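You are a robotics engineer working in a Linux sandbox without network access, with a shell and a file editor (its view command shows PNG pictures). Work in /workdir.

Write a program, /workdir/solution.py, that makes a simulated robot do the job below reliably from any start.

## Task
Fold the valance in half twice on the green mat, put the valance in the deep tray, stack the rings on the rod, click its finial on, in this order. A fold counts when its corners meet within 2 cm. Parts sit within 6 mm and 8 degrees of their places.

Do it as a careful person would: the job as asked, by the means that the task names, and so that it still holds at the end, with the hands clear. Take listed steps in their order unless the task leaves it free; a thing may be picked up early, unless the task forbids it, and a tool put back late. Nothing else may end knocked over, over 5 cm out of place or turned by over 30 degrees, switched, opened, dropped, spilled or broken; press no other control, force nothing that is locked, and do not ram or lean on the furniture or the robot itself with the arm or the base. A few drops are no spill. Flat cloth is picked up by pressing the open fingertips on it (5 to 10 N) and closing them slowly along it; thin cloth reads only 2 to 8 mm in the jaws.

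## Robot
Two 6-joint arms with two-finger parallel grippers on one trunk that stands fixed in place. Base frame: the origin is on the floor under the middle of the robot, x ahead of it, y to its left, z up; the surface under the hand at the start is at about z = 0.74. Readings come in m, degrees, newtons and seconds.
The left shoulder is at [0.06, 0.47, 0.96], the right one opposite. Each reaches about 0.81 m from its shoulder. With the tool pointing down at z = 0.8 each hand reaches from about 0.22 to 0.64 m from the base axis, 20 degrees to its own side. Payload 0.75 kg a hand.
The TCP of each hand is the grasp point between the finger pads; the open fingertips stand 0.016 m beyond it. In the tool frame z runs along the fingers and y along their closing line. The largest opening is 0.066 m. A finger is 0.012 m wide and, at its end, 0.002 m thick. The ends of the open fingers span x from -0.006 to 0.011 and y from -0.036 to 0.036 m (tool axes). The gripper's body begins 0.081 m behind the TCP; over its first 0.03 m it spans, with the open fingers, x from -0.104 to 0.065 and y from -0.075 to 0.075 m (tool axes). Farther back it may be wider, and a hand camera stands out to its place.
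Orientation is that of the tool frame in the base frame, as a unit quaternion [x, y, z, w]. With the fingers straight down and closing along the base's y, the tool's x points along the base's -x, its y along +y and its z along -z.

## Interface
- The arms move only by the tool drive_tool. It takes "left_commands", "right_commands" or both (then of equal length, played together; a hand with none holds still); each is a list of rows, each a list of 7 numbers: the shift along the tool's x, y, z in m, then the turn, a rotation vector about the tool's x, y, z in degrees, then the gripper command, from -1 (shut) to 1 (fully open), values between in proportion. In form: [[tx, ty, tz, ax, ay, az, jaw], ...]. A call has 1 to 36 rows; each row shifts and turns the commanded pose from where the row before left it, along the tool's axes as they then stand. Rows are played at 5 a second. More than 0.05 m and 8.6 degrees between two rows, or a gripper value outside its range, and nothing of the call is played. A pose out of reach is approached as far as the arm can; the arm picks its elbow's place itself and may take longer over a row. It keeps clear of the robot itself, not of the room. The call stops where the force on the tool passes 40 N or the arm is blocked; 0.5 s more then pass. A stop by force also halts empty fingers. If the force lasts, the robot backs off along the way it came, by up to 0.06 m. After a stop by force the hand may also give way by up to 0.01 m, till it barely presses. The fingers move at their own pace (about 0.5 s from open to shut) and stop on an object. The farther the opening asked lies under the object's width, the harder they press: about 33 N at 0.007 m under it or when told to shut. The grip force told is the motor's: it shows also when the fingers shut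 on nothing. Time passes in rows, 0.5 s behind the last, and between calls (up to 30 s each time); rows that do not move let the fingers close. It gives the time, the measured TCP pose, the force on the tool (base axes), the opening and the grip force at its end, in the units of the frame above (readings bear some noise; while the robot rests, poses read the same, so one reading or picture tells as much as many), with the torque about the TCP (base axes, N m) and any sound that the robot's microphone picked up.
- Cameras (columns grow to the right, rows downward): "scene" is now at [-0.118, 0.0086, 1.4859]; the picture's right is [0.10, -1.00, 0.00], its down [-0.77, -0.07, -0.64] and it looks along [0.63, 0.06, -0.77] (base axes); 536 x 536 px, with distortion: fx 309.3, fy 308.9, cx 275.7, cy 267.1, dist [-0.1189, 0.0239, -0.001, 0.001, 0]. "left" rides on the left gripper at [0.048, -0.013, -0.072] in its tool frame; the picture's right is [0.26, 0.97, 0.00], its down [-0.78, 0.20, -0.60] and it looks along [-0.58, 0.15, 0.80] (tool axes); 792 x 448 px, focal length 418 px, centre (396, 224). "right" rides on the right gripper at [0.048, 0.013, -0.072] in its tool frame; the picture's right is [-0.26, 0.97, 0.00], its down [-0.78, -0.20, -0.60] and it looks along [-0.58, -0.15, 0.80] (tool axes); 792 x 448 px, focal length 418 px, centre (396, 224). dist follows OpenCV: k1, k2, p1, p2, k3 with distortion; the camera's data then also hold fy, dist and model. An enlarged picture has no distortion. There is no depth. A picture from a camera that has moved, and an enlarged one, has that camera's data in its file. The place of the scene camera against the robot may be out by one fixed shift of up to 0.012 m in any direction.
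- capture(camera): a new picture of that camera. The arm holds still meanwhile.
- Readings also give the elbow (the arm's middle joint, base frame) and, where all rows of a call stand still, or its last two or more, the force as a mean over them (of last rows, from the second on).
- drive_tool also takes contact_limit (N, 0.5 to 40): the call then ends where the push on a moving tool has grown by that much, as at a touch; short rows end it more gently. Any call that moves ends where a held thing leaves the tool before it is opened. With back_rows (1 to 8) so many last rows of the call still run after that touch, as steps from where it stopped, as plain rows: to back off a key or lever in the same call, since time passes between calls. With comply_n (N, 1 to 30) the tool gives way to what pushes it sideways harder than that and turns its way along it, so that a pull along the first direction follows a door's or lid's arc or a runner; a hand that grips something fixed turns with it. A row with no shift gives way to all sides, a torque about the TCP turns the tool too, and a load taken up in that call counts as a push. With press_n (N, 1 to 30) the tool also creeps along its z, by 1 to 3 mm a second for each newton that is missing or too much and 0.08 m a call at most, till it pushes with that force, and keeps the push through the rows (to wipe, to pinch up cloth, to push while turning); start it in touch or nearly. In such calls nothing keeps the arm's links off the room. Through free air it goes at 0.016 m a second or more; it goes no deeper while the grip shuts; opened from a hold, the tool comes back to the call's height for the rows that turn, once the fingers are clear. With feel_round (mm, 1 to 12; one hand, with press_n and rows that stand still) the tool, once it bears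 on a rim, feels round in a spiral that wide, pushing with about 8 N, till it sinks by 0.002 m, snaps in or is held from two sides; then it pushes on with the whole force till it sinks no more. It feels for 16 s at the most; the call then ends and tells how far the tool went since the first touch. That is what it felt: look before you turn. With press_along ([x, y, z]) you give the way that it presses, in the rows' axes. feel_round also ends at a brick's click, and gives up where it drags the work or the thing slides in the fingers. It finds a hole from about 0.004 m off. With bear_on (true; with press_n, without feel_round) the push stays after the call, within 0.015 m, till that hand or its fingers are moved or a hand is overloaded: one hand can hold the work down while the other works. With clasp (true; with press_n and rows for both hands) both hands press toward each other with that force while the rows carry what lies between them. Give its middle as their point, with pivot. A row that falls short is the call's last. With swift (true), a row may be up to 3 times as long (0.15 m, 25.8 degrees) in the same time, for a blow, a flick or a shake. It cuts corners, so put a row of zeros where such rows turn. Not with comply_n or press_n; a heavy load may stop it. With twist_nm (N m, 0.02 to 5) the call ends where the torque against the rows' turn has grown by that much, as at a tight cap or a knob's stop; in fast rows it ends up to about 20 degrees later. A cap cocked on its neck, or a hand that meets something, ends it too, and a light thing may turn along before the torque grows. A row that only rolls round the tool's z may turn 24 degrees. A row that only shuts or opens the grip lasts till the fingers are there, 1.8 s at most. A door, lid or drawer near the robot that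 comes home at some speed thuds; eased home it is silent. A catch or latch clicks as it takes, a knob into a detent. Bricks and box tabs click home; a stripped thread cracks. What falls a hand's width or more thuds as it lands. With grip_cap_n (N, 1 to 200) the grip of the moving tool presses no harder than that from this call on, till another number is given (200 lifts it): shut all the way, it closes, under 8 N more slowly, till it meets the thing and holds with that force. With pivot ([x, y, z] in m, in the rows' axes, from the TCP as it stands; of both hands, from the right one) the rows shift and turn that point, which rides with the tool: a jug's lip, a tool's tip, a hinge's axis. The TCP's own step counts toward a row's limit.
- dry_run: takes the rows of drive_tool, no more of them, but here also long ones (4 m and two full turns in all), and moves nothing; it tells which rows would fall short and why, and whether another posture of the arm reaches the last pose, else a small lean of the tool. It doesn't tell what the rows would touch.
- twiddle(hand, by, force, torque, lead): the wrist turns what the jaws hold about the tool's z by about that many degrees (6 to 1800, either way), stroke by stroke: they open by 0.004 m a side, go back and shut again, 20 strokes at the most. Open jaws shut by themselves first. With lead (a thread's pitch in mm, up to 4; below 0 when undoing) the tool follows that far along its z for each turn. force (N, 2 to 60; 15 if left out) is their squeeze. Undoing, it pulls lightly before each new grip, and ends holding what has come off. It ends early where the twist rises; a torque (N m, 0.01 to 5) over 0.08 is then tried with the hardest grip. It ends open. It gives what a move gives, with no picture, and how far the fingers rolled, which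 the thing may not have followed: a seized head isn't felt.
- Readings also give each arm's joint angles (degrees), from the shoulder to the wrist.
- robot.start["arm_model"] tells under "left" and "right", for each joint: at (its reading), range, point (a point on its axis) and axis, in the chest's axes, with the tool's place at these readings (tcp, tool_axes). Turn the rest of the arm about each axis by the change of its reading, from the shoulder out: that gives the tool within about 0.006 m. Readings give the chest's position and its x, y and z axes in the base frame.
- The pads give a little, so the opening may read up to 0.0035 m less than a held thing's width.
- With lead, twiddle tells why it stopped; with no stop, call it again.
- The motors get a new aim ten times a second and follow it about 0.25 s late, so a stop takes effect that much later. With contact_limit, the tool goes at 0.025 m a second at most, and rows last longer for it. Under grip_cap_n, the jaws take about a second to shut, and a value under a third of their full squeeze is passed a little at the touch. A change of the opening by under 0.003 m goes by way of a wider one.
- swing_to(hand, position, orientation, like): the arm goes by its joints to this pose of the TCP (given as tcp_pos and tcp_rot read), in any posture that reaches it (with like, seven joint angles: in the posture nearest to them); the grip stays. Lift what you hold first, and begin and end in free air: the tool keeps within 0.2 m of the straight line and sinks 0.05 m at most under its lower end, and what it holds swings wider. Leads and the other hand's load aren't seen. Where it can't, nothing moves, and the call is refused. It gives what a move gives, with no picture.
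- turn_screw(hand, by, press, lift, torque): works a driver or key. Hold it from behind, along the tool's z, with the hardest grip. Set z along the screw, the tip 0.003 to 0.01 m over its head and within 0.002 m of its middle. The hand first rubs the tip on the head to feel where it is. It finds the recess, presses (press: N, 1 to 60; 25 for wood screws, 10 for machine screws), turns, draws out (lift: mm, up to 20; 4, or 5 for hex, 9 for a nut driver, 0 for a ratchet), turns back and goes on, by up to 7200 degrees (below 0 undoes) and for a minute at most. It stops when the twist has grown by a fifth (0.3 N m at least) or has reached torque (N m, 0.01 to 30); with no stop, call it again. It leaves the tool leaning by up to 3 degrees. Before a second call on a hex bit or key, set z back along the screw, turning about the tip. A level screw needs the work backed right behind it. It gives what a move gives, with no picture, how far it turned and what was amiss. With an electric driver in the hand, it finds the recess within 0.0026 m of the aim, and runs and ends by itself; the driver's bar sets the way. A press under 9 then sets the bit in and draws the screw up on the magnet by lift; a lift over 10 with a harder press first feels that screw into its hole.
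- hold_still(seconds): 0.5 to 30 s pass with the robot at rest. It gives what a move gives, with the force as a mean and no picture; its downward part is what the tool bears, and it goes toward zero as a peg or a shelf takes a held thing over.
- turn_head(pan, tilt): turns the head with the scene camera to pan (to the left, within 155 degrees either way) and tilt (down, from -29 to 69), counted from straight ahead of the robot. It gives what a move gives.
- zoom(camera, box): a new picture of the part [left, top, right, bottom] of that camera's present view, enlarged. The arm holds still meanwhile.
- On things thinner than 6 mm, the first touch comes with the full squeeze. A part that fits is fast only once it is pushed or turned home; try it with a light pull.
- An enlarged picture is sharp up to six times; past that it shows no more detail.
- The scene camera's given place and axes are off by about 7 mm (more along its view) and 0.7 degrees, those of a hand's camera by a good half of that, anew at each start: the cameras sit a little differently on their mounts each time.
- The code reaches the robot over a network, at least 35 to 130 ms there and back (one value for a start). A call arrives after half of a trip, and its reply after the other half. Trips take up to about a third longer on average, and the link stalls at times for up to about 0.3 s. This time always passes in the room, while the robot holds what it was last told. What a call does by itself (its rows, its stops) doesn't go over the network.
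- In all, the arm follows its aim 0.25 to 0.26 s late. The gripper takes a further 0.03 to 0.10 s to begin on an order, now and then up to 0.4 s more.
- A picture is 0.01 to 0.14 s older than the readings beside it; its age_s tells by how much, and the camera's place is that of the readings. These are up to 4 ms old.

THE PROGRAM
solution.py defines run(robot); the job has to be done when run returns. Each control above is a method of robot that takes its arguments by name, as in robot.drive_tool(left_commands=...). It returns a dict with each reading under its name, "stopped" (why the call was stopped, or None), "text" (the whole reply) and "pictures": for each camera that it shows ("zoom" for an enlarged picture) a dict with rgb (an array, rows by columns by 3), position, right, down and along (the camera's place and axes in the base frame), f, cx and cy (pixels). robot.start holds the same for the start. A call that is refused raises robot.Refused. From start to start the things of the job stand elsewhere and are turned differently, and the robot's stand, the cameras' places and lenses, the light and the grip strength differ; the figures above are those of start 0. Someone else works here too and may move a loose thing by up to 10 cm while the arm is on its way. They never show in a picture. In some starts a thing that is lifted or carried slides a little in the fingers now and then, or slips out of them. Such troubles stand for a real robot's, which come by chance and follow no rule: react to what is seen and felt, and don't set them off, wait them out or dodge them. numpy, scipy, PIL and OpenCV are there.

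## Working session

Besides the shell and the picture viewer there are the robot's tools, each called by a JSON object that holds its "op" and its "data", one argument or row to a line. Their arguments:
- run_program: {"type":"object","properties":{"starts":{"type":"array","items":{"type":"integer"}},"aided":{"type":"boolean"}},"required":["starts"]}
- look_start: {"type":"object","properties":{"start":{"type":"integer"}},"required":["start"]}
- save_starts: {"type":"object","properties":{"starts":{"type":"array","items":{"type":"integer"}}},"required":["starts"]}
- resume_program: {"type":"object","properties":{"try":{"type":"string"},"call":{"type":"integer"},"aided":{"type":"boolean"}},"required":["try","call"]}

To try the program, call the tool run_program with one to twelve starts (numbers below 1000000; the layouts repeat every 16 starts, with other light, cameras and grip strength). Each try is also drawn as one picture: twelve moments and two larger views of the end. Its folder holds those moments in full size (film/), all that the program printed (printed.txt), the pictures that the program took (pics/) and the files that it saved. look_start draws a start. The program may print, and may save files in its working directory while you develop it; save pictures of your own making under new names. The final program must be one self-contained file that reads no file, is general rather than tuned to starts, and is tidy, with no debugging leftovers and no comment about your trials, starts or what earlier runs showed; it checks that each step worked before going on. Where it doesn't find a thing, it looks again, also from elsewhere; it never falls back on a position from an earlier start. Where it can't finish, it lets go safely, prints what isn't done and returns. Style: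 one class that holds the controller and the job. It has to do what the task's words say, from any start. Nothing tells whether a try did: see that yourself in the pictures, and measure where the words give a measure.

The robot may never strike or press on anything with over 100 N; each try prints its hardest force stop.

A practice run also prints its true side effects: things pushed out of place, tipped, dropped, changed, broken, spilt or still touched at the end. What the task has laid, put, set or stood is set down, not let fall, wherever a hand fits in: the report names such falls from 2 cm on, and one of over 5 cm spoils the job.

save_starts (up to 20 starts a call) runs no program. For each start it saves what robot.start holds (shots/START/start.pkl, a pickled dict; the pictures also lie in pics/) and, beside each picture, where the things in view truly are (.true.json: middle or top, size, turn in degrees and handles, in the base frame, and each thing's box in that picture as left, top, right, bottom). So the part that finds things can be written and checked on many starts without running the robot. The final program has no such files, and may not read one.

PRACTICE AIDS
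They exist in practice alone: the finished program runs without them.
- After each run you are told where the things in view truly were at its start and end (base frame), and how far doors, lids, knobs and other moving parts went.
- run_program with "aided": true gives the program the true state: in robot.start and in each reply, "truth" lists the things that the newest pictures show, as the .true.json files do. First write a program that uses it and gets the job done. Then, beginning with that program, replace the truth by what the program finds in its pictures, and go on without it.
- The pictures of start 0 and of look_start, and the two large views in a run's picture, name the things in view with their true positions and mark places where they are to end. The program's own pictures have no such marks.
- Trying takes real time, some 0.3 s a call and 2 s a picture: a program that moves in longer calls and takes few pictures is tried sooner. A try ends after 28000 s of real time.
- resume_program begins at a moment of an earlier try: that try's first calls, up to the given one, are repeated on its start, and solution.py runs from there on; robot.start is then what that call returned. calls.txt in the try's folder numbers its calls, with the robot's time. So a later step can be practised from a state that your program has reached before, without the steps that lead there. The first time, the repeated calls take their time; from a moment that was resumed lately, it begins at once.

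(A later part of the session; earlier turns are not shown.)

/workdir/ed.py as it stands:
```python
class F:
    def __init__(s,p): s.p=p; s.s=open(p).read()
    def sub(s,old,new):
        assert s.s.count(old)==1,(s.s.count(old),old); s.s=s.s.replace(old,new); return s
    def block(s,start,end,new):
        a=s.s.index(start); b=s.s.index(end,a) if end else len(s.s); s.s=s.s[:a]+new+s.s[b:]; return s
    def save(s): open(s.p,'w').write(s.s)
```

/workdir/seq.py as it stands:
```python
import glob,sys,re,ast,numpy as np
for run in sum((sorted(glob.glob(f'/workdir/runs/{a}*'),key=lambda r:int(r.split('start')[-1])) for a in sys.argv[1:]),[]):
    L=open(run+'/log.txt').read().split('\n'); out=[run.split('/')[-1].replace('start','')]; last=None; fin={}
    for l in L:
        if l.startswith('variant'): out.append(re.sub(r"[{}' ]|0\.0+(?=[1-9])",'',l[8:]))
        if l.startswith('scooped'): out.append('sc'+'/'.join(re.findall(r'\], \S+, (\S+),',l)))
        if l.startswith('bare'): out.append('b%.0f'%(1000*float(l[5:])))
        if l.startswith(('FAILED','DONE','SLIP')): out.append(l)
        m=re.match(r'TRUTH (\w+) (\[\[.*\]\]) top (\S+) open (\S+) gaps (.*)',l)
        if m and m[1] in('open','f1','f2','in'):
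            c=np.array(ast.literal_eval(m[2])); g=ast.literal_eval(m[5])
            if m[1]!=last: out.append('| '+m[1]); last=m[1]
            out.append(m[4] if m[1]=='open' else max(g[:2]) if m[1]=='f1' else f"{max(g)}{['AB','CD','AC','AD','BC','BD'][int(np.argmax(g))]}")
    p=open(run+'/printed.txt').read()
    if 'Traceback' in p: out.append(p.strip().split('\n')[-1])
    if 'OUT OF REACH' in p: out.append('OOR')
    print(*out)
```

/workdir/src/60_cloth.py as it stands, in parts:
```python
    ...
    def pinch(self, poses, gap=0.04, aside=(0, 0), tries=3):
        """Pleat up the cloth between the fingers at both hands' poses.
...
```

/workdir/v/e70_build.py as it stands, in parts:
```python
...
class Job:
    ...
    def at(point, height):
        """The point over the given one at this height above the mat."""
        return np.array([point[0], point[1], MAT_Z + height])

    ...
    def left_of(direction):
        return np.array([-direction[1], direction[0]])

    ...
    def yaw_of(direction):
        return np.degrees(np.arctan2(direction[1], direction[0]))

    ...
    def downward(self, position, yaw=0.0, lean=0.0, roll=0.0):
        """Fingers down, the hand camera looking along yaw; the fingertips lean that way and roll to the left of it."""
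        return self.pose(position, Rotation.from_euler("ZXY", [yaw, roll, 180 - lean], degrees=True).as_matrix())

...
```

View /workdir/v/t.png

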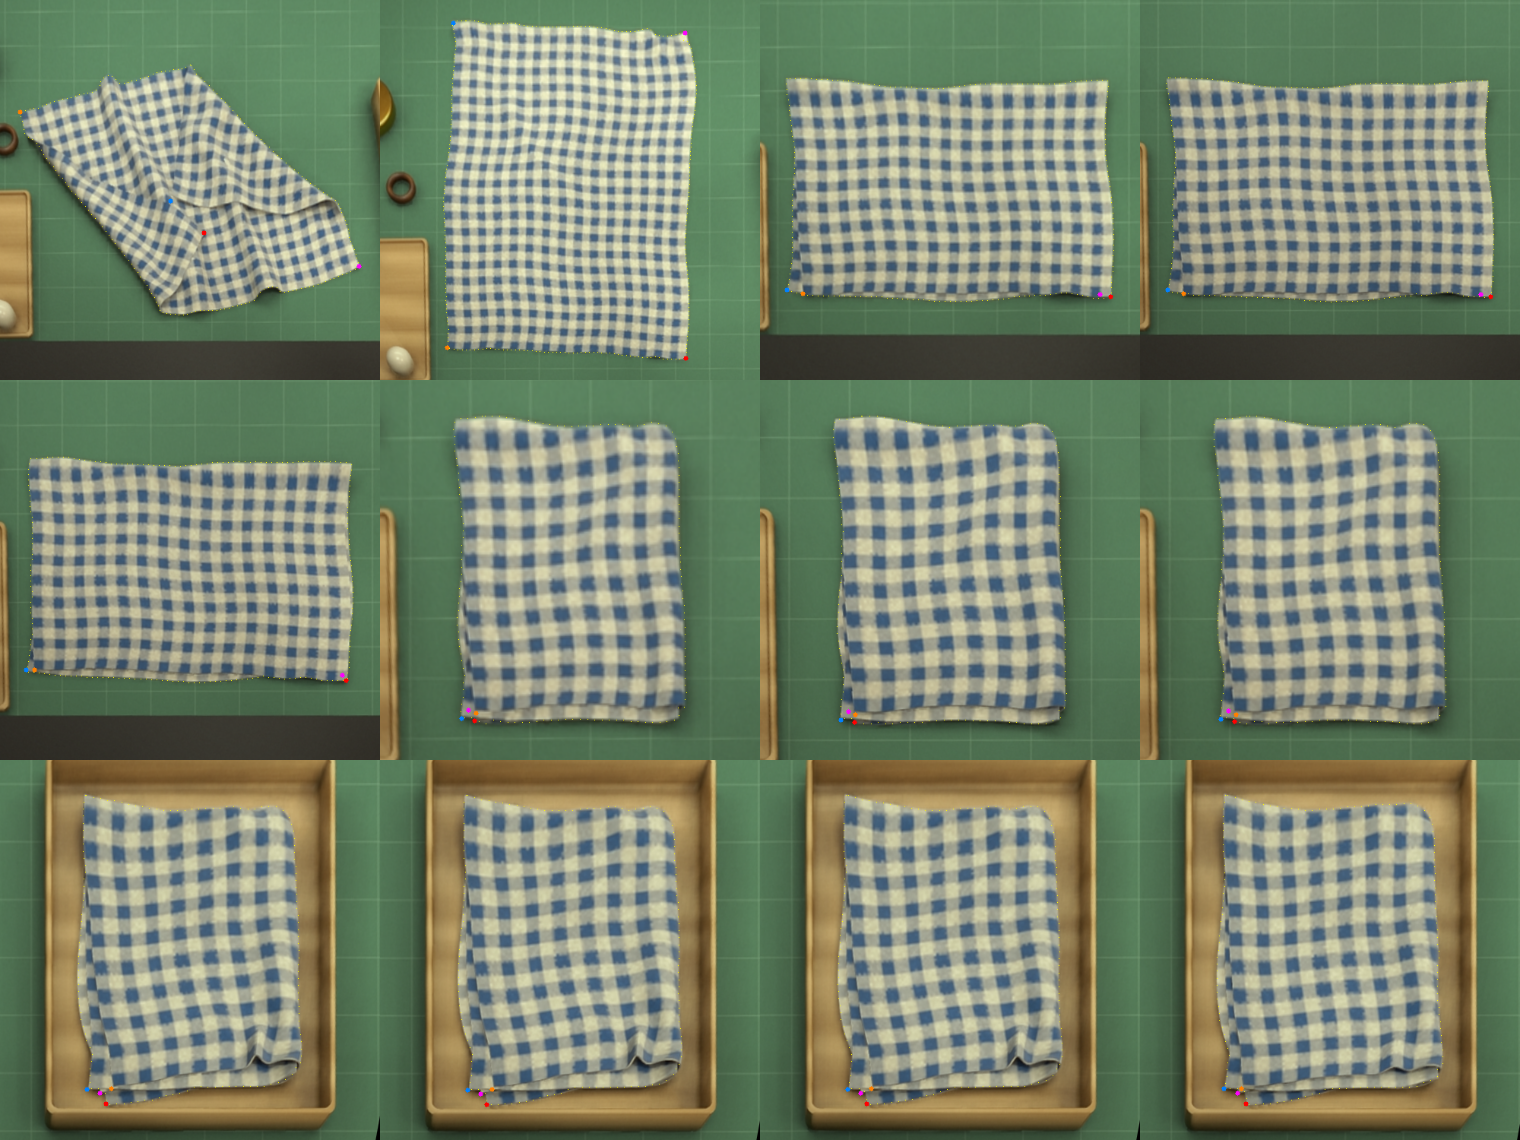

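```bash
cd /workdir && for f in e4[5-9].py e5*.py e6*.py; do echo "== $f $(stat -c %y $f | cut -c12-16)"; grep -E "^V ?=|variant\(" $f | cut -c1-260; done; cat cloth.py; cat mk.sh; sed -n 80,200p dev.py
```

```text
== e45.py 00:45
    for n,(h,k,a,speed) in enumerate(variant([(0.002,0.3,0.012,0.02),(-0.002,0.3,0.012,0.02),(0.002,0.3,0.012,0.1),(0.002,0.3,-0.012,0.02)])):
== e46.py 00:49
    P.update(variant({},{'in':0.010}))
== e47.py 01:07
== e48.py 01:19
    P.update(variant({},{'d2':0.002}))
== e49.py 01:53
    P.update(variant({'tuck':0,'th':0.0},{'tuck':1,'th':0.003}))
== e5.py 18:37
== e50.py 02:12
    P.update(variant({'bare':0.0},{'bare':0.0115}))
== e51.py 03:06
== e52.py 03:52
    P.update(variant({'edge':0.01}))
== e53.py 04:10
== e54.py 04:44
== e55.py 05:10
    j=Dev.restore(robot,variant(*[f'/workdir/runs/082_start{s}/ck_dressed1.pkl' for s in (411,402,407)]))
== e56.py 05:27
    s,v=variant((411,{'side':0.004}),(411,{'side':0.008}),(411,{'widen':0.025}),(411,{'widen':0.12}))
== e57.py 06:01
    s=variant(417,416)
== e58.py 06:30
== e59.py 06:34
== e6.py 18:40
== e60.py 06:38
    j=T.restore(robot,f'/workdir/runs/090_start{variant(416,417,414)}/ck_dressed1.pkl')
== e61.py 06:56
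    s=variant(412,413,422,423)
== e62.py 07:45
== e63.py 08:01
    j=T.restore(robot,f'/workdir/runs/099_start{variant(429,425,430,432)}/ck_dressed2.pkl')
== e64.py 08:21
V=[{'lead':30},{'draw':{'left':0.005,'right':0}},{'end':0.036}]
    s,v=variant(*[(s,v) for v in V for s in('101_start429','102_start425')]); P.update(v)
== e65.py 08:55
== e66.py 08:59
== e67.py 09:07
    s=variant('109_start444','109_start440','109_start436')
== e68.py 09:27
    s=variant('109_start444','109_start440','109_start442')
== e69.py 09:37
class T(Dev):
    def stack_rings(self): pass
    def click_finial(self): pass
def run(robot):
    T(Spy(robot)).run()
#!/bin/bash
# mk.sh exp.py : development build
cd /workdir; cat src/[0-8]*.py dev.py $1 > solution.py; python3 -m py_compile solution.py
    def dbh(self,kind,view,place):
        f=self.locate(view,kind,place,0.02,self.floor_at(place))
        tr=[np.array(t['centre'])+self.off() for t in self.truth('curtain ring' if kind=='ring' else 'ball finial')]
        if f and tr: self.note('hover',kind,round(f[0][0],2),min((f[0][1]-t[:2] for t in tr),key=np.linalg.norm)*1000)
    def note(self,*a,**k):
        print(*a,**k,file=open('log.txt','a'))
P={}
def variant(*options):
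    import fcntl
    with open('/workdir/v/variant.txt','r+') as f:
        fcntl.flock(f,fcntl.LOCK_EX); k=int(f.read()); f.seek(0); f.write(str(k+1))
    print('variant',options[k%len(options)],file=open('log.txt','a')); return options[k%len(options)]
```

```bash
cd /workdir && cat e56.py e61.py e63.py e64.py e66.py; grep -n "P\.get\|P\[" src/*.py | head -20; grep -n "def fold_second" -A22 src/*.py | cut -c1-200; grep CHECKPOINT runs/119_start4{60,62,65,67,69}/log.txt | grep -E "dressed1|folds1|dressed2"
```

```text
def run(robot):
    s,v=variant((411,{'side':0.004}),(411,{'side':0.008}),(411,{'widen':0.025}),(411,{'widen':0.12}))
    P.update(v)
    j=Dev.restore(robot,f'/workdir/runs/082_start{s}/ck_dressed1.pkl')
    see=lambda:j.see_cloth((0.4,j.lane),0.5)
    o=see()
    if 'widen' in v:
        for k in range(2):
            near,inward,far=j.middles(o); j.note('bare',j.bare_strip(near,inward),inward*100)
            j.stroke('left',near+(v['widen']+0.01)*inward,j.left_of(inward),TOUCH[1],0.008*inward); o=see()
    j.fold_second(o); see()
P['sweep']=[(0.435,0.045),(0.46,0.06),(0.455,0.11),(0.33,0.17)]
P['path1']=[(-0.025,0.255),(-0.015,0.236),(0.05,0.208),(0.122,0.159),(0.2,0.076),(0.235,0.017),(0.245,0.008)]
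def run(robot):
    s=variant(412,413,422,423)
    j=Dev.restore(robot,f'/workdir/runs/090_start{s}/ck_foldsNone.pkl')
    j.open_out(j.see_cloth((0.5,j.lane),0.7))
    j.fold_first(j.see_cloth((0.5,j.lane),0.7))
    o=j.see_cloth((0.4,j.lane),0.5); j.note('bare',j.bare_strip(*j.middles(o)[:2]))
class T(Dev):
    def rel(self,l):
        self.state=self.robot.hold_still(seconds=0.5) if False else self.state
        c=(np.array(self.truth()[0]['own_corners'])+self.off()-[0,0,MAT_Z])*1000
        lean=[round(np.degrees(np.arcsin(self.goal[h][1,2]))) for h in HANDS]
        self.note('REL',l,'lean',lean,c[0].round(),np.c_[(c[1:]-c[0])[:,:2]].round().astype(int).tolist())
    def carry(self,*a,**k):
        super().carry(*a,**k); self.rel('carry')
    def drag_in(self,outline,tray):
        self._o=(outline,tray); self.checkpoint('slid'); self.rel('before'); super().drag_in(outline,tray); self.snap('end',tray[0],0.4,); raise SystemExit
def run(robot):
    j=T.restore(robot,f'/workdir/runs/099_start{variant(429,425,430,432)}/ck_dressed2.pkl')
    try: j.put_in_tray()
    except SystemExit: j.rel('end')
class T(Dev):
    def rel(self,l):
        c=(np.array(self.truth()[0]['own_corners'])+self.off()-[0,0,MAT_Z])*1000
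        lean=[round(np.degrees(np.arcsin(self.goal[h][1,2]))) for h in HANDS]
        self.note('REL',l,'lean',lean,c[0].round(),np.c_[(c[1:]-c[0])[:,:2]].round().astype(int).tolist())
    def carry(self,*a,**k):
        super().carry(*a,**k); self.rel('carry')
V=[{'lead':30},{'draw':{'left':0.005,'right':0}},{'end':0.036}]
def run(robot):
    s,v=variant(*[(s,v) for v in V for s in('101_start429','102_start425')]); P.update(v)
    j=T.restore(robot,f'/workdir/runs/{s}/ck_slid.pkl')
    j.drag_in(*j._o); j.snap('end',j._o[1][0],0.4); j.rel('end')
class T(Dev):
    def carry(self,*a,**k):
        try: super().carry(*a,**k)
        finally:
            self.st('carried'); self.note('span',self.span*1000,np.linalg.norm((self.where('left')-self.where('right'))[:3,3])*1000,self.state['left_contact_force'],self.state['right_contact_force'])
            self.snap('c',size=0,hands=['right'])
    def st(self,l,hands=HANDS):
        super().st(l,hands)
        if l=='pinched': self.snap('p',size=0,hands=['right'])
def run(robot):
    j=T.restore(robot,'/workdir/runs/109_start442/ck_dressed1.pkl')
    o=j.see_cloth((0.4,j.lane),0.51)
    try: j.fold_second(o); j.see_cloth((0.4,j.lane+0.08),0.4)
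    except Slipped: j.note('SLIP')
src/40_move.py:112:        return np.linalg.norm(pose[:3, 3] - (self.links[hand][2] + TIP[2]) * pose[:3, 2] - self.shoulder[hand])
src/60_cloth.py:190:    def fold_second(self, outline):
src/60_cloth.py-191-        """Lift the double valance by the middles of its crease and of its lower layer's free edge, and lay it to the left."""
src/60_cloth.py-192-        near, inward, far = self.middles(outline)
src/60_cloth.py-193-        bare, ahead = self.bare_strip(near, inward), self.unit(far - near)
src/60_cloth.py-194-        self.note('bare', bare)
src/60_cloth.py-195-        near = near + 0.004 * self.left_of(inward) + (bare - 0.0135) / 2 * inward
src/60_cloth.py-196-        self.pinch({"right": self.downward(self.at(near, -0.003), self.yaw_of(-inward)),
src/60_cloth.py-197-                    "left": self.across("left", far - 0.018 * ahead, self.left_of(ahead), -PRESS)},
src/60_cloth.py-198-                   aside=-0.003 * self.left_of(inward), tries=2)
src/60_cloth.py-199-        middle, heading = self.take_hold(0.002)
src/60_cloth.py-200-        self.carry(heading, [(*middle, 0.08)])
src/60_cloth.py-201-        self.carry(-90, [(*middle, 0.2)])
src/60_cloth.py-202-        self.hold["right"] = self.turn((0, np.radians(28), 0)) @ self.hold["right"]   # trailing fingers keep the halves level
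src/60_cloth.py-203-        path = [(-0.025, 0.188), (-0.005, 0.17), (0.048, 0.15), (0.102, 0.115), (0.16, 0.055), (0.184, 0.012)]
src/60_cloth.py-204-        self.lay(-90, np.array([middle[0], self.lane + 0.17]), path, 0.028, [(0.214, 0.025), (0.214, 0.1)])
src/60_cloth.py-205-
src/60_cloth.py-206-    def fold_valance(self):
src/60_cloth.py-207-        """Take the valance on from whatever state it is seen in, till it lies folded twice.
src/60_cloth.py-208-
src/60_cloth.py-209-        A poor first fold is hung out again; twice over, since the cloth's bias wants the same face up.
src/60_cloth.py-210-        """
src/60_cloth.py-211-        for _ in range(14):
src/60_cloth.py-212-            outline = self.see_cloth((0.5, self.lane), 0.7)
runs/119_start460/log.txt:CHECKPOINT folds1 call 50 t 80.1
runs/119_start460/log.txt:CHECKPOINT dressed1 call 58 t 89.8
runs/119_start460/log.txt:CHECKPOINT dressed2 call 72 t 120.7
runs/119_start462/log.txt:CHECKPOINT folds1 call 50 t 82.9
runs/119_start462/log.txt:CHECKPOINT dressed1 call 58 t 93.4
runs/119_start462/log.txt:CHECKPOINT dressed2 call 72 t 130.3
runs/119_start465/log.txt:CHECKPOINT folds1 call 50 t 79.1
runs/119_start465/log.txt:CHECKPOINT dressed1 call 65 t 98.8
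runs/119_start465/log.txt:CHECKPOINT dressed2 call 86 t 142.3
runs/119_start467/log.txt:CHECKPOINT folds1 call 50 t 91.3
runs/119_start467/log.txt:CHECKPOINT dressed1 call 86 t 141.9
runs/119_start467/log.txt:CHECKPOINT dressed2 call 107 t 185.0
runs/119_start469/log.txt:CHECKPOINT folds1 call 50 t 77.0
runs/119_start469/log.txt:CHECKPOINT dressed1 call 72 t 106.1
runs/119_start469/log.txt:CHECKPOINT dressed2 call 107 t 170.1
```

```bash
cd /workdir && rm -rf v/src_b && cp -r src v/src_b && python3 - <<'E'
from ed import F
f=F('src/60_cloth.py')
f.sub('''        self.pinch({"right": self.downward(self.at(near, -0.003), self.yaw_of(-inward)),''','''        far = far - 0.005 * self.left_of(ahead)
        self.pinch({"right": self.downward(self.at(near, -0.003), self.yaw_of(-inward)),''')
f.save()
E
./mk.sh cloth.py
```

```text
(no output)
```

{"op": "run_program", "data": {
  "starts": [461,462,465,467,469,470],
  "aided": true
}}

```text
start 461: the program ran to its end; ended at 209 s after 120 calls; force stops 0; side effects: none; picture: runs/122_start461/film.png
truly, at the start (base frame, m): valance middle [0.434, 0.111, 0.746], its own corners [[0.379, 0.089, 0.742], [0.331, -0.135, 0.745], [0.425, 0.137, 0.754], [0.553, 0.355, 0.742]], 60% lying open; green mat top [0.612, 0.119, 0.74], turned -90.0 degrees; order tray top [0.385, -0.279, 0.745], turned -94.0 degrees; curtain ring rod middle [0.517, 0.483, 0.785], turned -1.0 degrees; curtain ring middle [0.392, 0.601, 0.745], turned 141.0 degrees; curtain ring middle [0.273, 0.375, 0.75], turned -85.0 degrees; curtain ring middle [0.422, 0.373, 0.75], turned 163.0 degrees; curtain ring middle [0.622, 0.487, 0.745], turned -118.0 degrees; curtain ring middle [0.531, 0.391, 0.745], turned -131.0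 degrees; ball finial middle [0.282, 0.552, 0.755], turned -98.0 degrees; curtain ring tray middle [0.34, 0.415, 0.744], turned -85.0 degrees; deep tray middle [0.385, -0.279, 0.755], turned -94.0 degrees
truly, at the end (base frame, m): valance middle [0.387, -0.283, 0.749], its own corners [[0.275, -0.202, 0.746], [0.279, -0.2, 0.748], [0.265, -0.196, 0.751], [0.28, -0.197, 0.754]], 26% lying open; green mat top [0.612, 0.119, 0.74], turned -90.0 degrees; order tray top [0.385, -0.281, 0.745], turned -94.0 degrees; curtain ring rod middle [0.517, 0.483, 0.785], turned -1.0 degrees; curtain ring middle [0.392, 0.601, 0.745], turned 141.0 degrees; curtain ring middle [0.273, 0.375, 0.75], turned -85.0 degrees; curtain ring middle [0.422, 0.373, 0.75], turned 163.0 degrees; curtain ring middle [0.622, 0.487, 0.745], turned -118.0 degrees; curtain ring middle [0.531, 0.391, 0.745], turned -131.0 degrees; ball finial middle [0.282, 0.552, 0.755], turned -98.0 degrees; curtain ring tray middle [0.34, 0.415, 0.744], turned -85.0 degrees; hem guide middle [0.275, -0.564, 0.748], turned -90.0 degrees; bobbin case middle [0.35, -0.52, 0.747], turned -90.0 degrees; wound bobbin middle [0.35, -0.59, 0.746], turned -90.0 degrees; bobbin cover middle [0.445, -0.525, 0.758], turned -90.0 degrees; deep tray middle [0.385, -0.281, 0.755], turned -94.0 degrees

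start 462: the program ran to its end; ended at 259 s after 141 calls; force stops 0; side effects: none; picture: runs/122_start462/film.png
truly, at the start (base frame, m): valance middle [0.434, 0.011, 0.746], its own corners [[0.379, -0.011, 0.742], [0.331, -0.235, 0.745], [0.425, 0.037, 0.754], [0.553, 0.255, 0.742]], 60% lying open; green mat top [0.612, 0.019, 0.74], turned -90.0 degrees; order tray top [0.446, -0.391, 0.745], turned -81.0 degrees; curtain ring rod middle [0.626, 0.327, 0.785], turned -22.0 degrees; curtain ring middle [0.261, 0.346, 0.75], turned -89.0 degrees; curtain ring middle [0.406, 0.343, 0.75], turned 44.0 degrees; curtain ring middle [0.512, 0.278, 0.745], turned -179.0 degrees; curtain ring middle [0.495, 0.364, 0.745], turned 14.0 degrees; curtain ring middle [0.397, 0.484, 0.745], turned -44.0 degrees; ball finial middle [0.253, 0.275, 0.76], turned 163.0 degrees; curtain ring tray middle [0.331, 0.313, 0.744], turned -89.0 degrees; deep tray middle [0.446, -0.391, 0.755], turned -81.0 degrees
truly, at the end (base frame, m): valance middle [0.452, -0.4, 0.751], its own corners [[0.337, -0.34, 0.746], [0.329, -0.344, 0.748], [0.314, -0.343, 0.748], [0.326, -0.341, 0.755]], 26% lying open; green mat top [0.612, 0.019, 0.74], turned -90.0 degrees; order tray top [0.452, -0.394, 0.745], turned -82.0 degrees; curtain ring rod middle [0.626, 0.327, 0.785], turned -22.0 degrees; curtain ring middle [0.261, 0.346, 0.75], turned -89.0 degrees; curtain ring middle [0.406, 0.343, 0.75], turned 44.0 degrees; curtain ring middle [0.512, 0.278, 0.745], turned -179.0 degrees; curtain ring middle [0.495, 0.364, 0.745], turned 14.0 degrees; curtain ring middle [0.397, 0.484, 0.745], turned -44.0 degrees; ball finial middle [0.253, 0.275, 0.76],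 turned 163.0 degrees; curtain ring tray middle [0.331, 0.313, 0.744], turned -89.0 degrees; bobbin case middle [0.35, -0.62, 0.747], turned -90.0 degrees; hem guide middle [0.275, -0.664, 0.748], turned -90.0 degrees; deep tray middle [0.452, -0.394, 0.755], turned -82.0 degrees; bobbin cover middle [0.445, -0.625, 0.758], turned -90.0 degrees; wound bobbin middle [0.35, -0.69, 0.746], turned -90.0 degrees

start 465: the program ran to its end; ended at 125 s after 74 calls; force stops 0; side effects: none; picture: runs/122_start465/film.png
truly, at the start (base frame, m): valance middle [0.434, 0.012, 0.746], its own corners [[0.379, -0.011, 0.742], [0.331, -0.234, 0.745], [0.425, 0.038, 0.754], [0.553, 0.255, 0.742]], 60% lying open; green mat top [0.612, 0.019, 0.74], turned -90.0 degrees; order tray top [0.424, -0.367, 0.745], turned -87.0 degrees; curtain ring rod middle [0.518, 0.31, 0.785], turned -88.0 degrees; curtain ring middle [0.314, 0.292, 0.75], turned 15.0 degrees; curtain ring middle [0.425, 0.269, 0.75], turned -77.0 degrees; curtain ring middle [0.402, 0.348, 0.75], turned -133.0 degrees; curtain ring middle [0.417, 0.468, 0.745], turned -103.0 degrees; curtain ring middle [0.626, 0.294, 0.745], turned 119.0 degrees; ball finial middle [0.306, 0.545, 0.755], turned 1.0 degrees; curtain ring tray middle [0.35, 0.316, 0.744], turned -91.0 degrees; deep tray middle [0.424, -0.367, 0.755], turned -87.0 degrees
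truly, at the end (base frame, m): valance middle [0.386, 0.104, 0.746], its own corners [[0.278, 0.196, 0.741], [0.281, 0.188, 0.743], [0.275, 0.193, 0.745], [0.271, 0.174, 0.749]], 26% lying open; green mat top [0.612, 0.019, 0.74], turned -90.0 degrees; order tray top [0.424, -0.367, 0.745], turned -87.0 degrees; curtain ring rod middle [0.562, 0.349, 0.785], turned -94.0 degrees; curtain ring middle [0.314, 0.292, 0.75], turned 15.0 degrees; curtain ring middle [0.425, 0.269, 0.75], turned -77.0 degrees; curtain ring middle [0.402, 0.348, 0.75], turned -133.0 degrees; curtain ring middle [0.417, 0.468, 0.745], turned -103.0 degrees; curtain ring middle [0.626, 0.294, 0.745], turned 119.0 degrees; ball finial middle [0.306, 0.545, 0.755], turned 1.0 degrees; curtain ring tray middle [0.35, 0.316, 0.744], turned -91.0 degrees; deep tray middle [0.424, -0.367, 0.755], turned -87.0 degrees; bobbin case middle [0.35, -0.62, 0.747], turned -90.0 degrees; hem guide middle [0.275, -0.664, 0.748], turned -90.0 degrees; bobbin cover middle [0.445, -0.625, 0.758], turned -90.0 degrees; wound bobbin middle [0.35, -0.69, 0.746], turned -90.0 degrees
Not done: fold the valance twice, put the valance in the deep tray, stack the rings on the rod, click the finial on (the valance lies in a heap).

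start 467: the program ran to its end; ended at 262 s after 148 calls; force stops 0; side effects: none; picture: runs/122_start467/film.png
truly, at the start (base frame, m): valance middle [0.434, 0.011, 0.746], its own corners [[0.379, -0.011, 0.742], [0.331, -0.235, 0.745], [0.425, 0.037, 0.754], [0.553, 0.255, 0.742]], 60% lying open; green mat top [0.612, 0.019, 0.74], turned -90.0 degrees; curtain ring rod middle [0.578, 0.329, 0.785], turned 2.0 degrees; curtain ring middle [0.475, 0.334, 0.745], turned -103.0 degrees; curtain ring middle [0.293, 0.354, 0.75], turned -135.0 degrees; curtain ring middle [0.377, 0.345, 0.75], turned 83.0 degrees; curtain ring middle [0.345, 0.507, 0.745], turned -121.0 degrees; curtain ring middle [0.486, 0.406, 0.745], turned -55.0 degrees; ball finial middle [0.347, 0.269, 0.76], turned -165.0 degrees; curtain ring tray middle [0.328, 0.318, 0.744], turned -85.0 degrees; deep tray middle [0.405, -0.377, 0.755], turned -94.0 degrees
truly, at the end (base frame, m): valance middle [0.414, -0.385, 0.75], its own corners [[0.307, -0.285, 0.746], [0.303, -0.3, 0.75], [0.306, -0.292, 0.751], [0.31, -0.298, 0.755]], 25% lying open; green mat top [0.612, 0.019, 0.74], turned -90.0 degrees; order tray top [0.412, -0.379, 0.745], turned -94.0 degrees; curtain ring rod middle [0.578, 0.329, 0.785], turned 2.0 degrees; curtain ring middle [0.475, 0.334, 0.745], turned -103.0 degrees; curtain ring middle [0.293, 0.354, 0.75], turned -135.0 degrees; curtain ring middle [0.377, 0.345, 0.75], turned 83.0 degrees; curtain ring middle [0.345, 0.507, 0.745], turned -121.0 degrees; curtain ring middle [0.486, 0.406, 0.745], turned -55.0 degrees; ball finial middle [0.347, 0.269, 0.76], turned -165.0 degrees; curtain ring tray middle [0.328, 0.318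, 0.744], turned -85.0 degrees; deep tray middle [0.412, -0.379, 0.755], turned -94.0 degrees; bobbin case middle [0.35, -0.62, 0.747], turned -90.0 degrees; hem guide middle [0.275, -0.664, 0.748], turned -90.0 degrees; bobbin cover middle [0.445, -0.625, 0.758], turned -90.0 degrees; wound bobbin middle [0.35, -0.69, 0.746], turned -90.0 degrees

start 469: the program ran to its end; ended at 267 s after 165 calls; force stops 0; side effects: none; picture: runs/122_start469/film.png
truly, at the start (base frame, m): valance middle [0.434, 0.012, 0.746], its own corners [[0.379, -0.011, 0.742], [0.331, -0.234, 0.745], [0.425, 0.038, 0.754], [0.553, 0.255, 0.742]], 60% lying open; green mat top [0.612, 0.019, 0.74], turned -90.0 degrees; order tray top [0.449, -0.379, 0.745], turned -82.0 degrees; curtain ring rod middle [0.546, 0.359, 0.785], turned -87.0 degrees; curtain ring middle [0.371, 0.455, 0.745], turned -76.0 degrees; curtain ring middle [0.284, 0.34, 0.75], turned -44.0 degrees; curtain ring middle [0.39, 0.335, 0.75], turned -100.0 degrees; curtain ring middle [0.304, 0.263, 0.75], turned -14.0 degrees; curtain ring middle [0.315, 0.565, 0.745], turned -18.0 degrees; ball finial middle [0.418, 0.263, 0.76], turned -94.0 degrees; curtain ring tray middle [0.349, 0.303, 0.744], turned -94.0 degrees
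truly, at the end (base frame, m): valance middle [0.445, -0.381, 0.75], its own corners [[0.332, -0.308, 0.746], [0.327, -0.318, 0.748], [0.31, -0.312, 0.746], [0.317, -0.322, 0.753]], 26% lying open; green mat top [0.612, 0.019, 0.74], turned -90.0 degrees; order tray top [0.445, -0.381, 0.745], turned -83.0 degrees; curtain ring rod middle [0.546, 0.359, 0.785], turned -87.0 degrees; curtain ring middle [0.371, 0.455, 0.745], turned -76.0 degrees; curtain ring middle [0.284, 0.34, 0.75], turned -44.0 degrees; curtain ring middle [0.39, 0.335, 0.75], turned -100.0 degrees; curtain ring middle [0.304, 0.263, 0.75], turned -14.0 degrees; curtain ring middle [0.315, 0.565, 0.745], turned -18.0 degrees; ball finial middle [0.418, 0.263, 0.76], turned -94.0 degrees; curtain ring tray middle [0.349, 0.303, 0.744], turned -94.0 degrees; bobbin case middle [0.35, -0.62, 0.747], turned -90.0 degrees; hem guide middle [0.275, -0.664, 0.748], turned -90.0 degrees; deep tray middle [0.445, -0.381, 0.755], turned -83.0 degrees; bobbin cover middle [0.445, -0.625, 0.758], turned -90.0 degrees; wound bobbin middle [0.35, -0.69, 0.746], turned -90.0 degrees

start 470: the program ran to its end; ended at 208 s after 123 calls; force stops 0; side effects: none; picture: runs/122_start470/film.png
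truly, at the start (base frame, m): valance middle [0.484, 0.111, 0.746], its own corners [[0.429, 0.089, 0.742], [0.381, -0.135, 0.745], [0.475, 0.137, 0.754], [0.603, 0.355, 0.742]], 60% lying open; green mat top [0.662, 0.119, 0.74], turned -90.0 degrees; order tray top [0.496, -0.274, 0.745], turned -95.0 degrees; curtain ring rod middle [0.617, 0.416, 0.785], turned -116.0 degrees; curtain ring middle [0.311, 0.45, 0.75], turned -90.0 degrees; curtain ring middle [0.484, 0.541, 0.745], turned -103.0 degrees; curtain ring middle [0.311, 0.38, 0.75], turned -69.0 degrees; curtain ring middle [0.364, 0.548, 0.745], turned -85.0 degrees; curtain ring middle [0.575, 0.513, 0.745], turned 91.0 degrees; ball finial middle [0.436, 0.362, 0.76], turned -115.0 degrees; curtain ring tray middle [0.38, 0.414, 0.744], turned -90.0 degrees; deep tray middle [0.496, -0.274, 0.755], turned -95.0 degrees
truly, at the end (base frame, m): valance middle [0.501, -0.276, 0.749], its own corners [[0.391, -0.185, 0.746], [0.396, -0.181, 0.749], [0.397, -0.174, 0.751], [0.399, -0.189, 0.754]], 27% lying open; green mat top [0.662, 0.119, 0.74], turned -90.0 degrees; order tray top [0.496, -0.277, 0.745], turned -95.0 degrees; curtain ring rod middle [0.617, 0.416, 0.785], turned -116.0 degrees; curtain ring middle [0.311, 0.45, 0.75], turned -90.0 degrees; curtain ring middle [0.484, 0.541, 0.745], turned -103.0 degrees; curtain ring middle [0.311, 0.38, 0.75], turned -69.0 degrees; curtain ring middle [0.364, 0.548, 0.745], turned -85.0 degrees; curtain ring middle [0.575, 0.513, 0.745], turned 91.0 degrees; ball finial middle [0.436, 0.362, 0.76], turned -115.0 degrees; hem guide middle [0.325, -0.564, 0.748], turned -90.0 degrees; curtain ring tray middle [0.38, 0.414, 0.744], turned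 -90.0 degrees; bobbin case middle [0.4, -0.52, 0.747], turned -90.0 degrees; wound bobbin middle [0.4, -0.59, 0.746], turned -90.0 degrees; guide thumb nut middle [0.32, -0.655, 0.745], turned -90.0 degrees; bobbin cover middle [0.495, -0.525, 0.758], turned -90.0 degrees
```

```bash
cd /workdir && python3 st2.py 122 | cut -c1-260; python3 seq.py 122; grep -vE "^corners|CHECKPOINT" runs/122_start465/log.txt | tail -22 | cut -c1-260; grep -E "pinched|bare" runs/122*/log.txt runs/119*/log.txt | grep -A2 bare | cut -c1-200 | grep -v '^--' | head -60
```

```text
         f1 B-A D-C       | dressed          | f2 B C D less A          | dressed                  | tray                     | dressed
122_461     4  16  -3 -15 |   5   8   0 -10 |   3  13 -10  19   8  18 |   3  13  -9  19   5  17 |   5   2 -10   5   5   5 |   5   2 -10   5   5   5
122_462     3  12  -2 -16 |   8   3   3  -6 |  -7   2 -18   9  -1   6 |  -8   2 -20   8  -7   5 |  -7  -3 -22   0  -7   1 |  -8  -3 -23  -1 -11   0
122_465     7  13  -8 -15 |  10   7  -3 -10 |   .   .   .   .   .   . |   .   .   .   .   .   . |   .   .   .   .   .   . |   .   .   .   .   .   .
122_467     3  14  -4 -18 |   6   7   3  -9 | -11 -12  -8 -10  -4 -24 | -11 -11  -9  -7  -5 -14 |  -4 -16  -1  -9   2 -27 |  -4 -15  -1  -7   4 -12
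122_469     4  13  -3 -17 |   6  12  -3 -15 |  -8  -9 -30  -2 -23 -21 |  -8  -8 -30  -1 -26 -12 |  -5 -10 -22  -3 -16 -20 |  -5  -9 -22  -1 -16 -12
122_470     1  15  -5 -18 |   4   9   1 -12 |   0   4  -4   8  12   6 |   0   4  -4   7   8   4 |   6   4   6  11  12  -5 |   5   4   5  11   9  -4
median      4  14  -4 -16 |   6   8   0 -10 |  -7   2 -10   8  -1   6 |  -8   2  -9   7  -5   4 |  -4  -3 -10   0   2  -5 |  -4  -3 -10  -1   4  -4
mad         1   1   1   2 |   2   1   4   2 |   6  16   9  15  13  18 |   4  15   7  12  15  19 |   4  10  18   7  13  15 |   6   9  18   9   7  12
122_461 | open 0.6 0.93 | f1 17 17 10 b12 | f2 22AC 22AC 21AC 21AC 21AC sc7.0/3.6 | in 16BC 16BC DONE
122_462 | open 0.6 0.92 | f1 16 16 9 b12 | f2 21AC 21AC 21AC 21AC 22AC 22AC sc6.3/2.7 | in 22AC 22AC 23AC DONE
122_465 | open 0.6 0.94 | f1 18 18 13 b10 | open 0.26 FAILED the valance lies in a heap
122_467 | open 0.6 0.93 | f1 19 19 16 10 b12 | f2 26AD 26AD 21AD 19AD 17AD 17AD sc5.9/7.2 | in 28AD 28AD 21AD 16AB DONE
122_469 | open 0.6 0.9 | f1 18 18 16 16 16 b9 | f2 32AD 32AD 32AD 31AD 30AC 30AC sc6.2/5.1 | in 27AD 27AD 24AD 23AD 22AC DONE
122_470 | open 0.6 0.9 | f1 19 19 12 b12 | f2 19AD 19AD 14CD 14CD sc10.3/3.7 | in 18CD 18CD 16CD DONE
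lane 0.035 0.25
TRUTH open [[374, -18, 2], [326, -241, 5], [420, 31, 14], [548, 248, 2]] top 0.766 open 0.6 gaps [228, 252, 68, 318, 288, 537]
pinched #28 t=31 [('l', [449.0, -5.0, 3.0], 4.7, 2.2, 7.6), ('r', [350.0, -207.0, 0.0], 6.2, 2.5, 11.2)]
TRUTH open [[266, -139, 5], [742, -135, 4], [667, 202, 6], [278, 206, 4]] top 0.764 open 0.94 gaps [476, 389, 526, 345, 345, 576]
pinched #42 t=62 [('l', [519.0, 195.0, 0.0], 8.4, 2.5, 8.7), ('r', [507.0, -123.0, 0.0], 7.6, 2.5, 8.5)]
TRUTH f1 [[268, -150, 6], [275, -137, 1], [280, 216, 1], [272, 201, 7]] top 0.756 open 0.5 gaps [16, 18, 366, 351, 353, 338]
TRUTH f1 [[268, -150, 6], [275, -137, 1], [280, 216, 1], [272, 201, 7]] top 0.756 open 0.5 gaps [16, 18, 366, 351, 353, 338]
top 1 [-1. 15.] [ 1.  15.1] [ 5.8 -1. ] [17.7 16.8  2.5] False 0
TRUTH f1 [[264, -143, 5], [274, -136, 1], [282, 219, 1], [279, 209, 5]] top 0.756 open 0.51 gaps [13, 11, 362, 352, 355, 345]
top 1 [0. 9.] [1.6 0.1] [ 1.5 -0.9] [10.6  1.1  2.5] False 0
bare 0.01
pinched #63 t=102 [('r', [264.0, 46.0, -0.0], 6.1, 2.5, 8.7), ('l', [493.0, 27.0, 3.0], 5.2, 5.6, 7.5)]
TRUTH open [[273, 189, 1], [276, 181, 3], [270, 186, 5], [266, 167, 9]] top 0.767 open 0.26 gaps [9, 20, 6, 24, 8, 18]
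FAILED the valance lies in a heap
runs/122_start461/log.txt:bare 0.012
runs/122_start461/log.txt:pinched #66 t=110 [('r', [259.0, 49.0, 1.0], 5.9, 2.6, 9.1), ('l', [489.0, 30.0, 3.0], 2.5, 2.3, 7.3)]
runs/122_start462/log.txt:pinched #28 t=41 [('l', [459.0, 2.0, 3.0], 4.8, 2.4, 7.5), ('r', [356.0, -198.0, -0.0], 11.6, 2.7, 8.3)]
runs/122_start462/log.txt:bare 0.012
runs/122_start462/log.txt:pinched #63 t=116 [('r', [264.0, 43.0, 0.0], 5.7, 1.8, 8.8), ('l', [494.0, 29.0, 3.0], 4.8, 5.4, 8.2)]
runs/122_start462/log.txt:pinched #70 t=127 [('r', [265.0, 43.0, 0.0], 3.9, 2.4, 8.8)]
runs/122_start465/log.txt:bare 0.01
runs/122_start465/log.txt:pinched #63 t=102 [('r', [264.0, 46.0, -0.0], 6.1, 2.5, 8.7), ('l', [493.0, 27.0, 3.0], 5.2, 5.6, 7.5)]
runs/122_start467/log.txt:pinched #28 t=37 [('l', [451.0, 8.0, 2.0], 6.4, 2.4, 15.1), ('r', [348.0, -195.0, 1.0], 7.9, 2.6, 8.2)]
runs/122_start467/log.txt:bare 0.012
runs/122_start467/log.txt:pinched #70 t=126 [('r', [266.0, 50.0, 1.0], 3.7, 2.5, 8.5), ('l', [496.0, 25.0, 3.0], 6.7, 5.0, 7.7)]
runs/122_start469/log.txt:pinched #29 t=29 [('l', [463.0, 8.0, 3.0], 1.4, 2.0, 9.4), ('r', [364.0, -200.0, 1.0], 1.7, 2.3, 9.8)]
runs/122_start469/log.txt:bare 0.009
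runs/122_start469/log.txt:pinched #83 t=123 [('r', [264.0, 52.0, 1.0], 3.6, 2.3, 10.0), ('l', [494.0, 27.0, 3.0], 5.9, 6.6, 8.9)]
runs/122_start470/log.txt:pinched #29 t=32 [('l', [507.0, 114.0, 2.0], 0.2, 2.5, 7.8), ('r', [410.0, -94.0, 1.0], -0.1, 2.5, 8.8)]
runs/122_start470/log.txt:bare 0.012
runs/122_start470/log.txt:pinched #66 t=105 [('r', [288.0, 61.0, 1.0], 5.5, 2.5, 8.9), ('l', [516.0, 46.0, 3.0], 4.5, 2.2, 8.5)]
runs/119_start460/log.txt:pinched #28 t=31 [('l', [452.0, -1.0, 3.0], 5.1, 2.4, 9.5), ('r', [350.0, -202.0, 1.0], 7.0, 2.4, 9.5)]
runs/119_start460/log.txt:bare 0.014
runs/119_start460/log.txt:pinched #63 t=102 [('r', [264.0, 41.0, 1.0], 5.9, 2.4, 9.9), ('l', [491.0, 30.0, 2.0], 8.4, 2.2, 8.9)]
runs/119_start461/log.txt:pinched #28 t=30 [('l', [456.0, 106.0, 1.0], 4.4, 2.6, 7.9), ('r', [359.0, -101.0, 1.0], 4.7, 2.6, 8.0)]
runs/119_start461/log.txt:bare 0.012
runs/119_start461/log.txt:pinched #70 t=112 [('r', [261.0, 48.0, 1.0], 5.1, 1.8, 8.1), ('l', [491.0, 35.0, 2.0], 8.8, 2.3, 8.0)]
runs/119_start461/log.txt:pinched #77 t=122 [('r', [264.0, 46.0, 0.0], 8.3, 2.6, 8.3)]
runs/119_start462/log.txt:bare 0.011
runs/119_start462/log.txt:pinched #63 t=111 [('r', [266.0, 46.0, 0.0], 6.4, 2.4, 8.4), ('l', [495.0, 32.0, 3.0], 5.0, 3.0, 8.6)]
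runs/119_start463/log.txt:pinched #28 t=31 [('l', [435.0, 5.0, 2.0], 4.6, 2.4, 8.8), ('r', [339.0, -199.0, 1.0], 8.2, 2.6, 9.0)]
runs/119_start463/log.txt:bare 0.013
runs/119_start463/log.txt:pinched #63 t=110 [('r', [261.0, 40.0, 1.0], 6.1, 2.4, 9.7), ('l', [491.0, 32.0, 3.0], 4.4, 2.2, 8.4)]
runs/119_start464/log.txt:pinched #28 t=38 [('l', [455.0, 53.0, 2.0], 6.7, 2.5, 8.0), ('r', [356.0, -151.0, 1.0], 7.2, 2.5, 7.6)]
runs/119_start464/log.txt:bare 0.012
runs/119_start464/log.txt:pinched #77 t=137 [('r', [265.0, 42.0, 1.0], 10.0, 2.5, 8.7), ('l', [494.0, 29.0, 3.0], 4.7, 2.3, 8.0)]
runs/119_start465/log.txt:pinched #28 t=31 [('l', [449.0, -5.0, 3.0], 2.9, 2.5, 7.1), ('r', [349.0, -210.0, -0.0], 6.8, 2.5, 8.8)]
runs/119_start465/log.txt:bare 0.012
runs/119_start465/log.txt:pinched #70 t=113 [('r', [260.0, 43.0, -1.0], 2.4, 2.5, 9.3), ('l', [490.0, 31.0, 2.0], 7.1, 2.2, 7.8)]
runs/119_start466/log.txt:pinched #28 t=34 [('l', [454.0, -0.0, 3.0], 2.5, 2.5, 8.1), ('r', [359.0, -204.0, 2.0], 5.4, 2.5, 7.8)]
runs/119_start466/log.txt:bare 0.011
runs/119_start466/log.txt:pinched #70 t=125 [('r', [267.0, 50.0, 2.0], 5.1, 2.5, 8.9), ('l', [495.0, 29.0, 2.0], 6.2, 2.3, 8.3)]
runs/119_start467/log.txt:pinched #28 t=37 [('l', [453.0, 7.0, 3.0], 4.4, 2.5, 7.8), ('r', [350.0, -197.0, 0.0], 7.1, 2.6, 8.0)]
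runs/119_start467/log.txt:bare 0.012
runs/119_start467/log.txt:pinched #91 t=155 [('r', [268.0, 61.0, 1.0], 4.3, 2.5, 8.6), ('l', [493.0, 30.0, 3.0], 4.8, 2.2, 7.6)]
runs/119_start468/log.txt:pinched #29 t=32 [('l', [455.0, -1.0, 3.0], 0.9, 2.5, 7.8), ('r', [355.0, -206.0, 1.0], 1.5, 2.5, 8.6)]
runs/119_start468/log.txt:bare 0.015
runs/119_start468/log.txt:pinched #73 t=121 [('r', [269.0, 44.0, -0.0], 6.5, 2.5, 8.8), ('l', [493.0, 31.0, 2.0], 3.8, 2.2, 8.1)]
runs/119_start469/log.txt:pinched #28 t=30 [('l', [464.0, 7.0, 3.0], 5.0, 2.0, 9.4), ('r', [366.0, -197.0, 1.0], 5.3, 2.3, 8.9)]
runs/119_start469/log.txt:bare 0.013
runs/119_start469/log.txt:pinched #77 t=118 [('r', [263.0, 50.0, 1.0], 6.3, 2.3, 10.2), ('l', [490.0, 34.0, 2.0], 2.4, 2.3, 9.3)]
runs/119_start470/log.txt:pinched #29 t=40 [('l', [507.0, 113.0, 2.0], 1.2, 2.0, 8.3), ('r', [408.0, -96.0, 1.0], -0.1, 2.5, 8.3)]
runs/119_start470/log.txt:bare 0.013
runs/119_start470/log.txt:pinched #66 t=114 [('r', [289.0, 69.0, 1.0], 5.5, 2.5, 9.0), ('l', [517.0, 53.0, 3.0], 3.6, 2.2, 8.0)]
runs/119_start471/log.txt:pinched #28 t=38 [('l', [506.0, 57.0, 2.0], 2.3, 9.1, 11.7), ('r', [411.0, -148.0, 2.0], 8.9, 2.4, 8.1)]
runs/119_start471/log.txt:bare 0.013
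runs/119_start471/log.txt:pinched #63 t=117 [('r', [283.0, 41.0, 2.0], 9.8, 2.8, 5.5), ('l', [510.0, 31.0, 3.0], 2.9, 2.1, 7.7)]
```

```bash
cd /workdir && cat > mont.py <<'E'
import cv2,glob,sys,numpy as np
fs=[]
for a in sys.argv[2:]:
    run,_,sl=a.partition(':')
    g=sorted(glob.glob(f'runs/{run}/s*_cloth.png'))
    fs+=[g[int(i)] for i in sl.split(',')] if sl else g
S=int(sys.argv[1]); n=max(1,1600//S)
ims=[cv2.resize(cv2.imread(f),(S,S)) for f in fs]
while len(ims)%n: ims.append(np.zeros_like(ims[0]))
cv2.imwrite('v/t.png',np.vstack([np.hstack(ims[i:i+n]) for i in range(0,len(ims),n)]))
E
python3 mont.py 400 122_start465:-2,-1 122_start462:-3,-1
```

```text
(no output)
```

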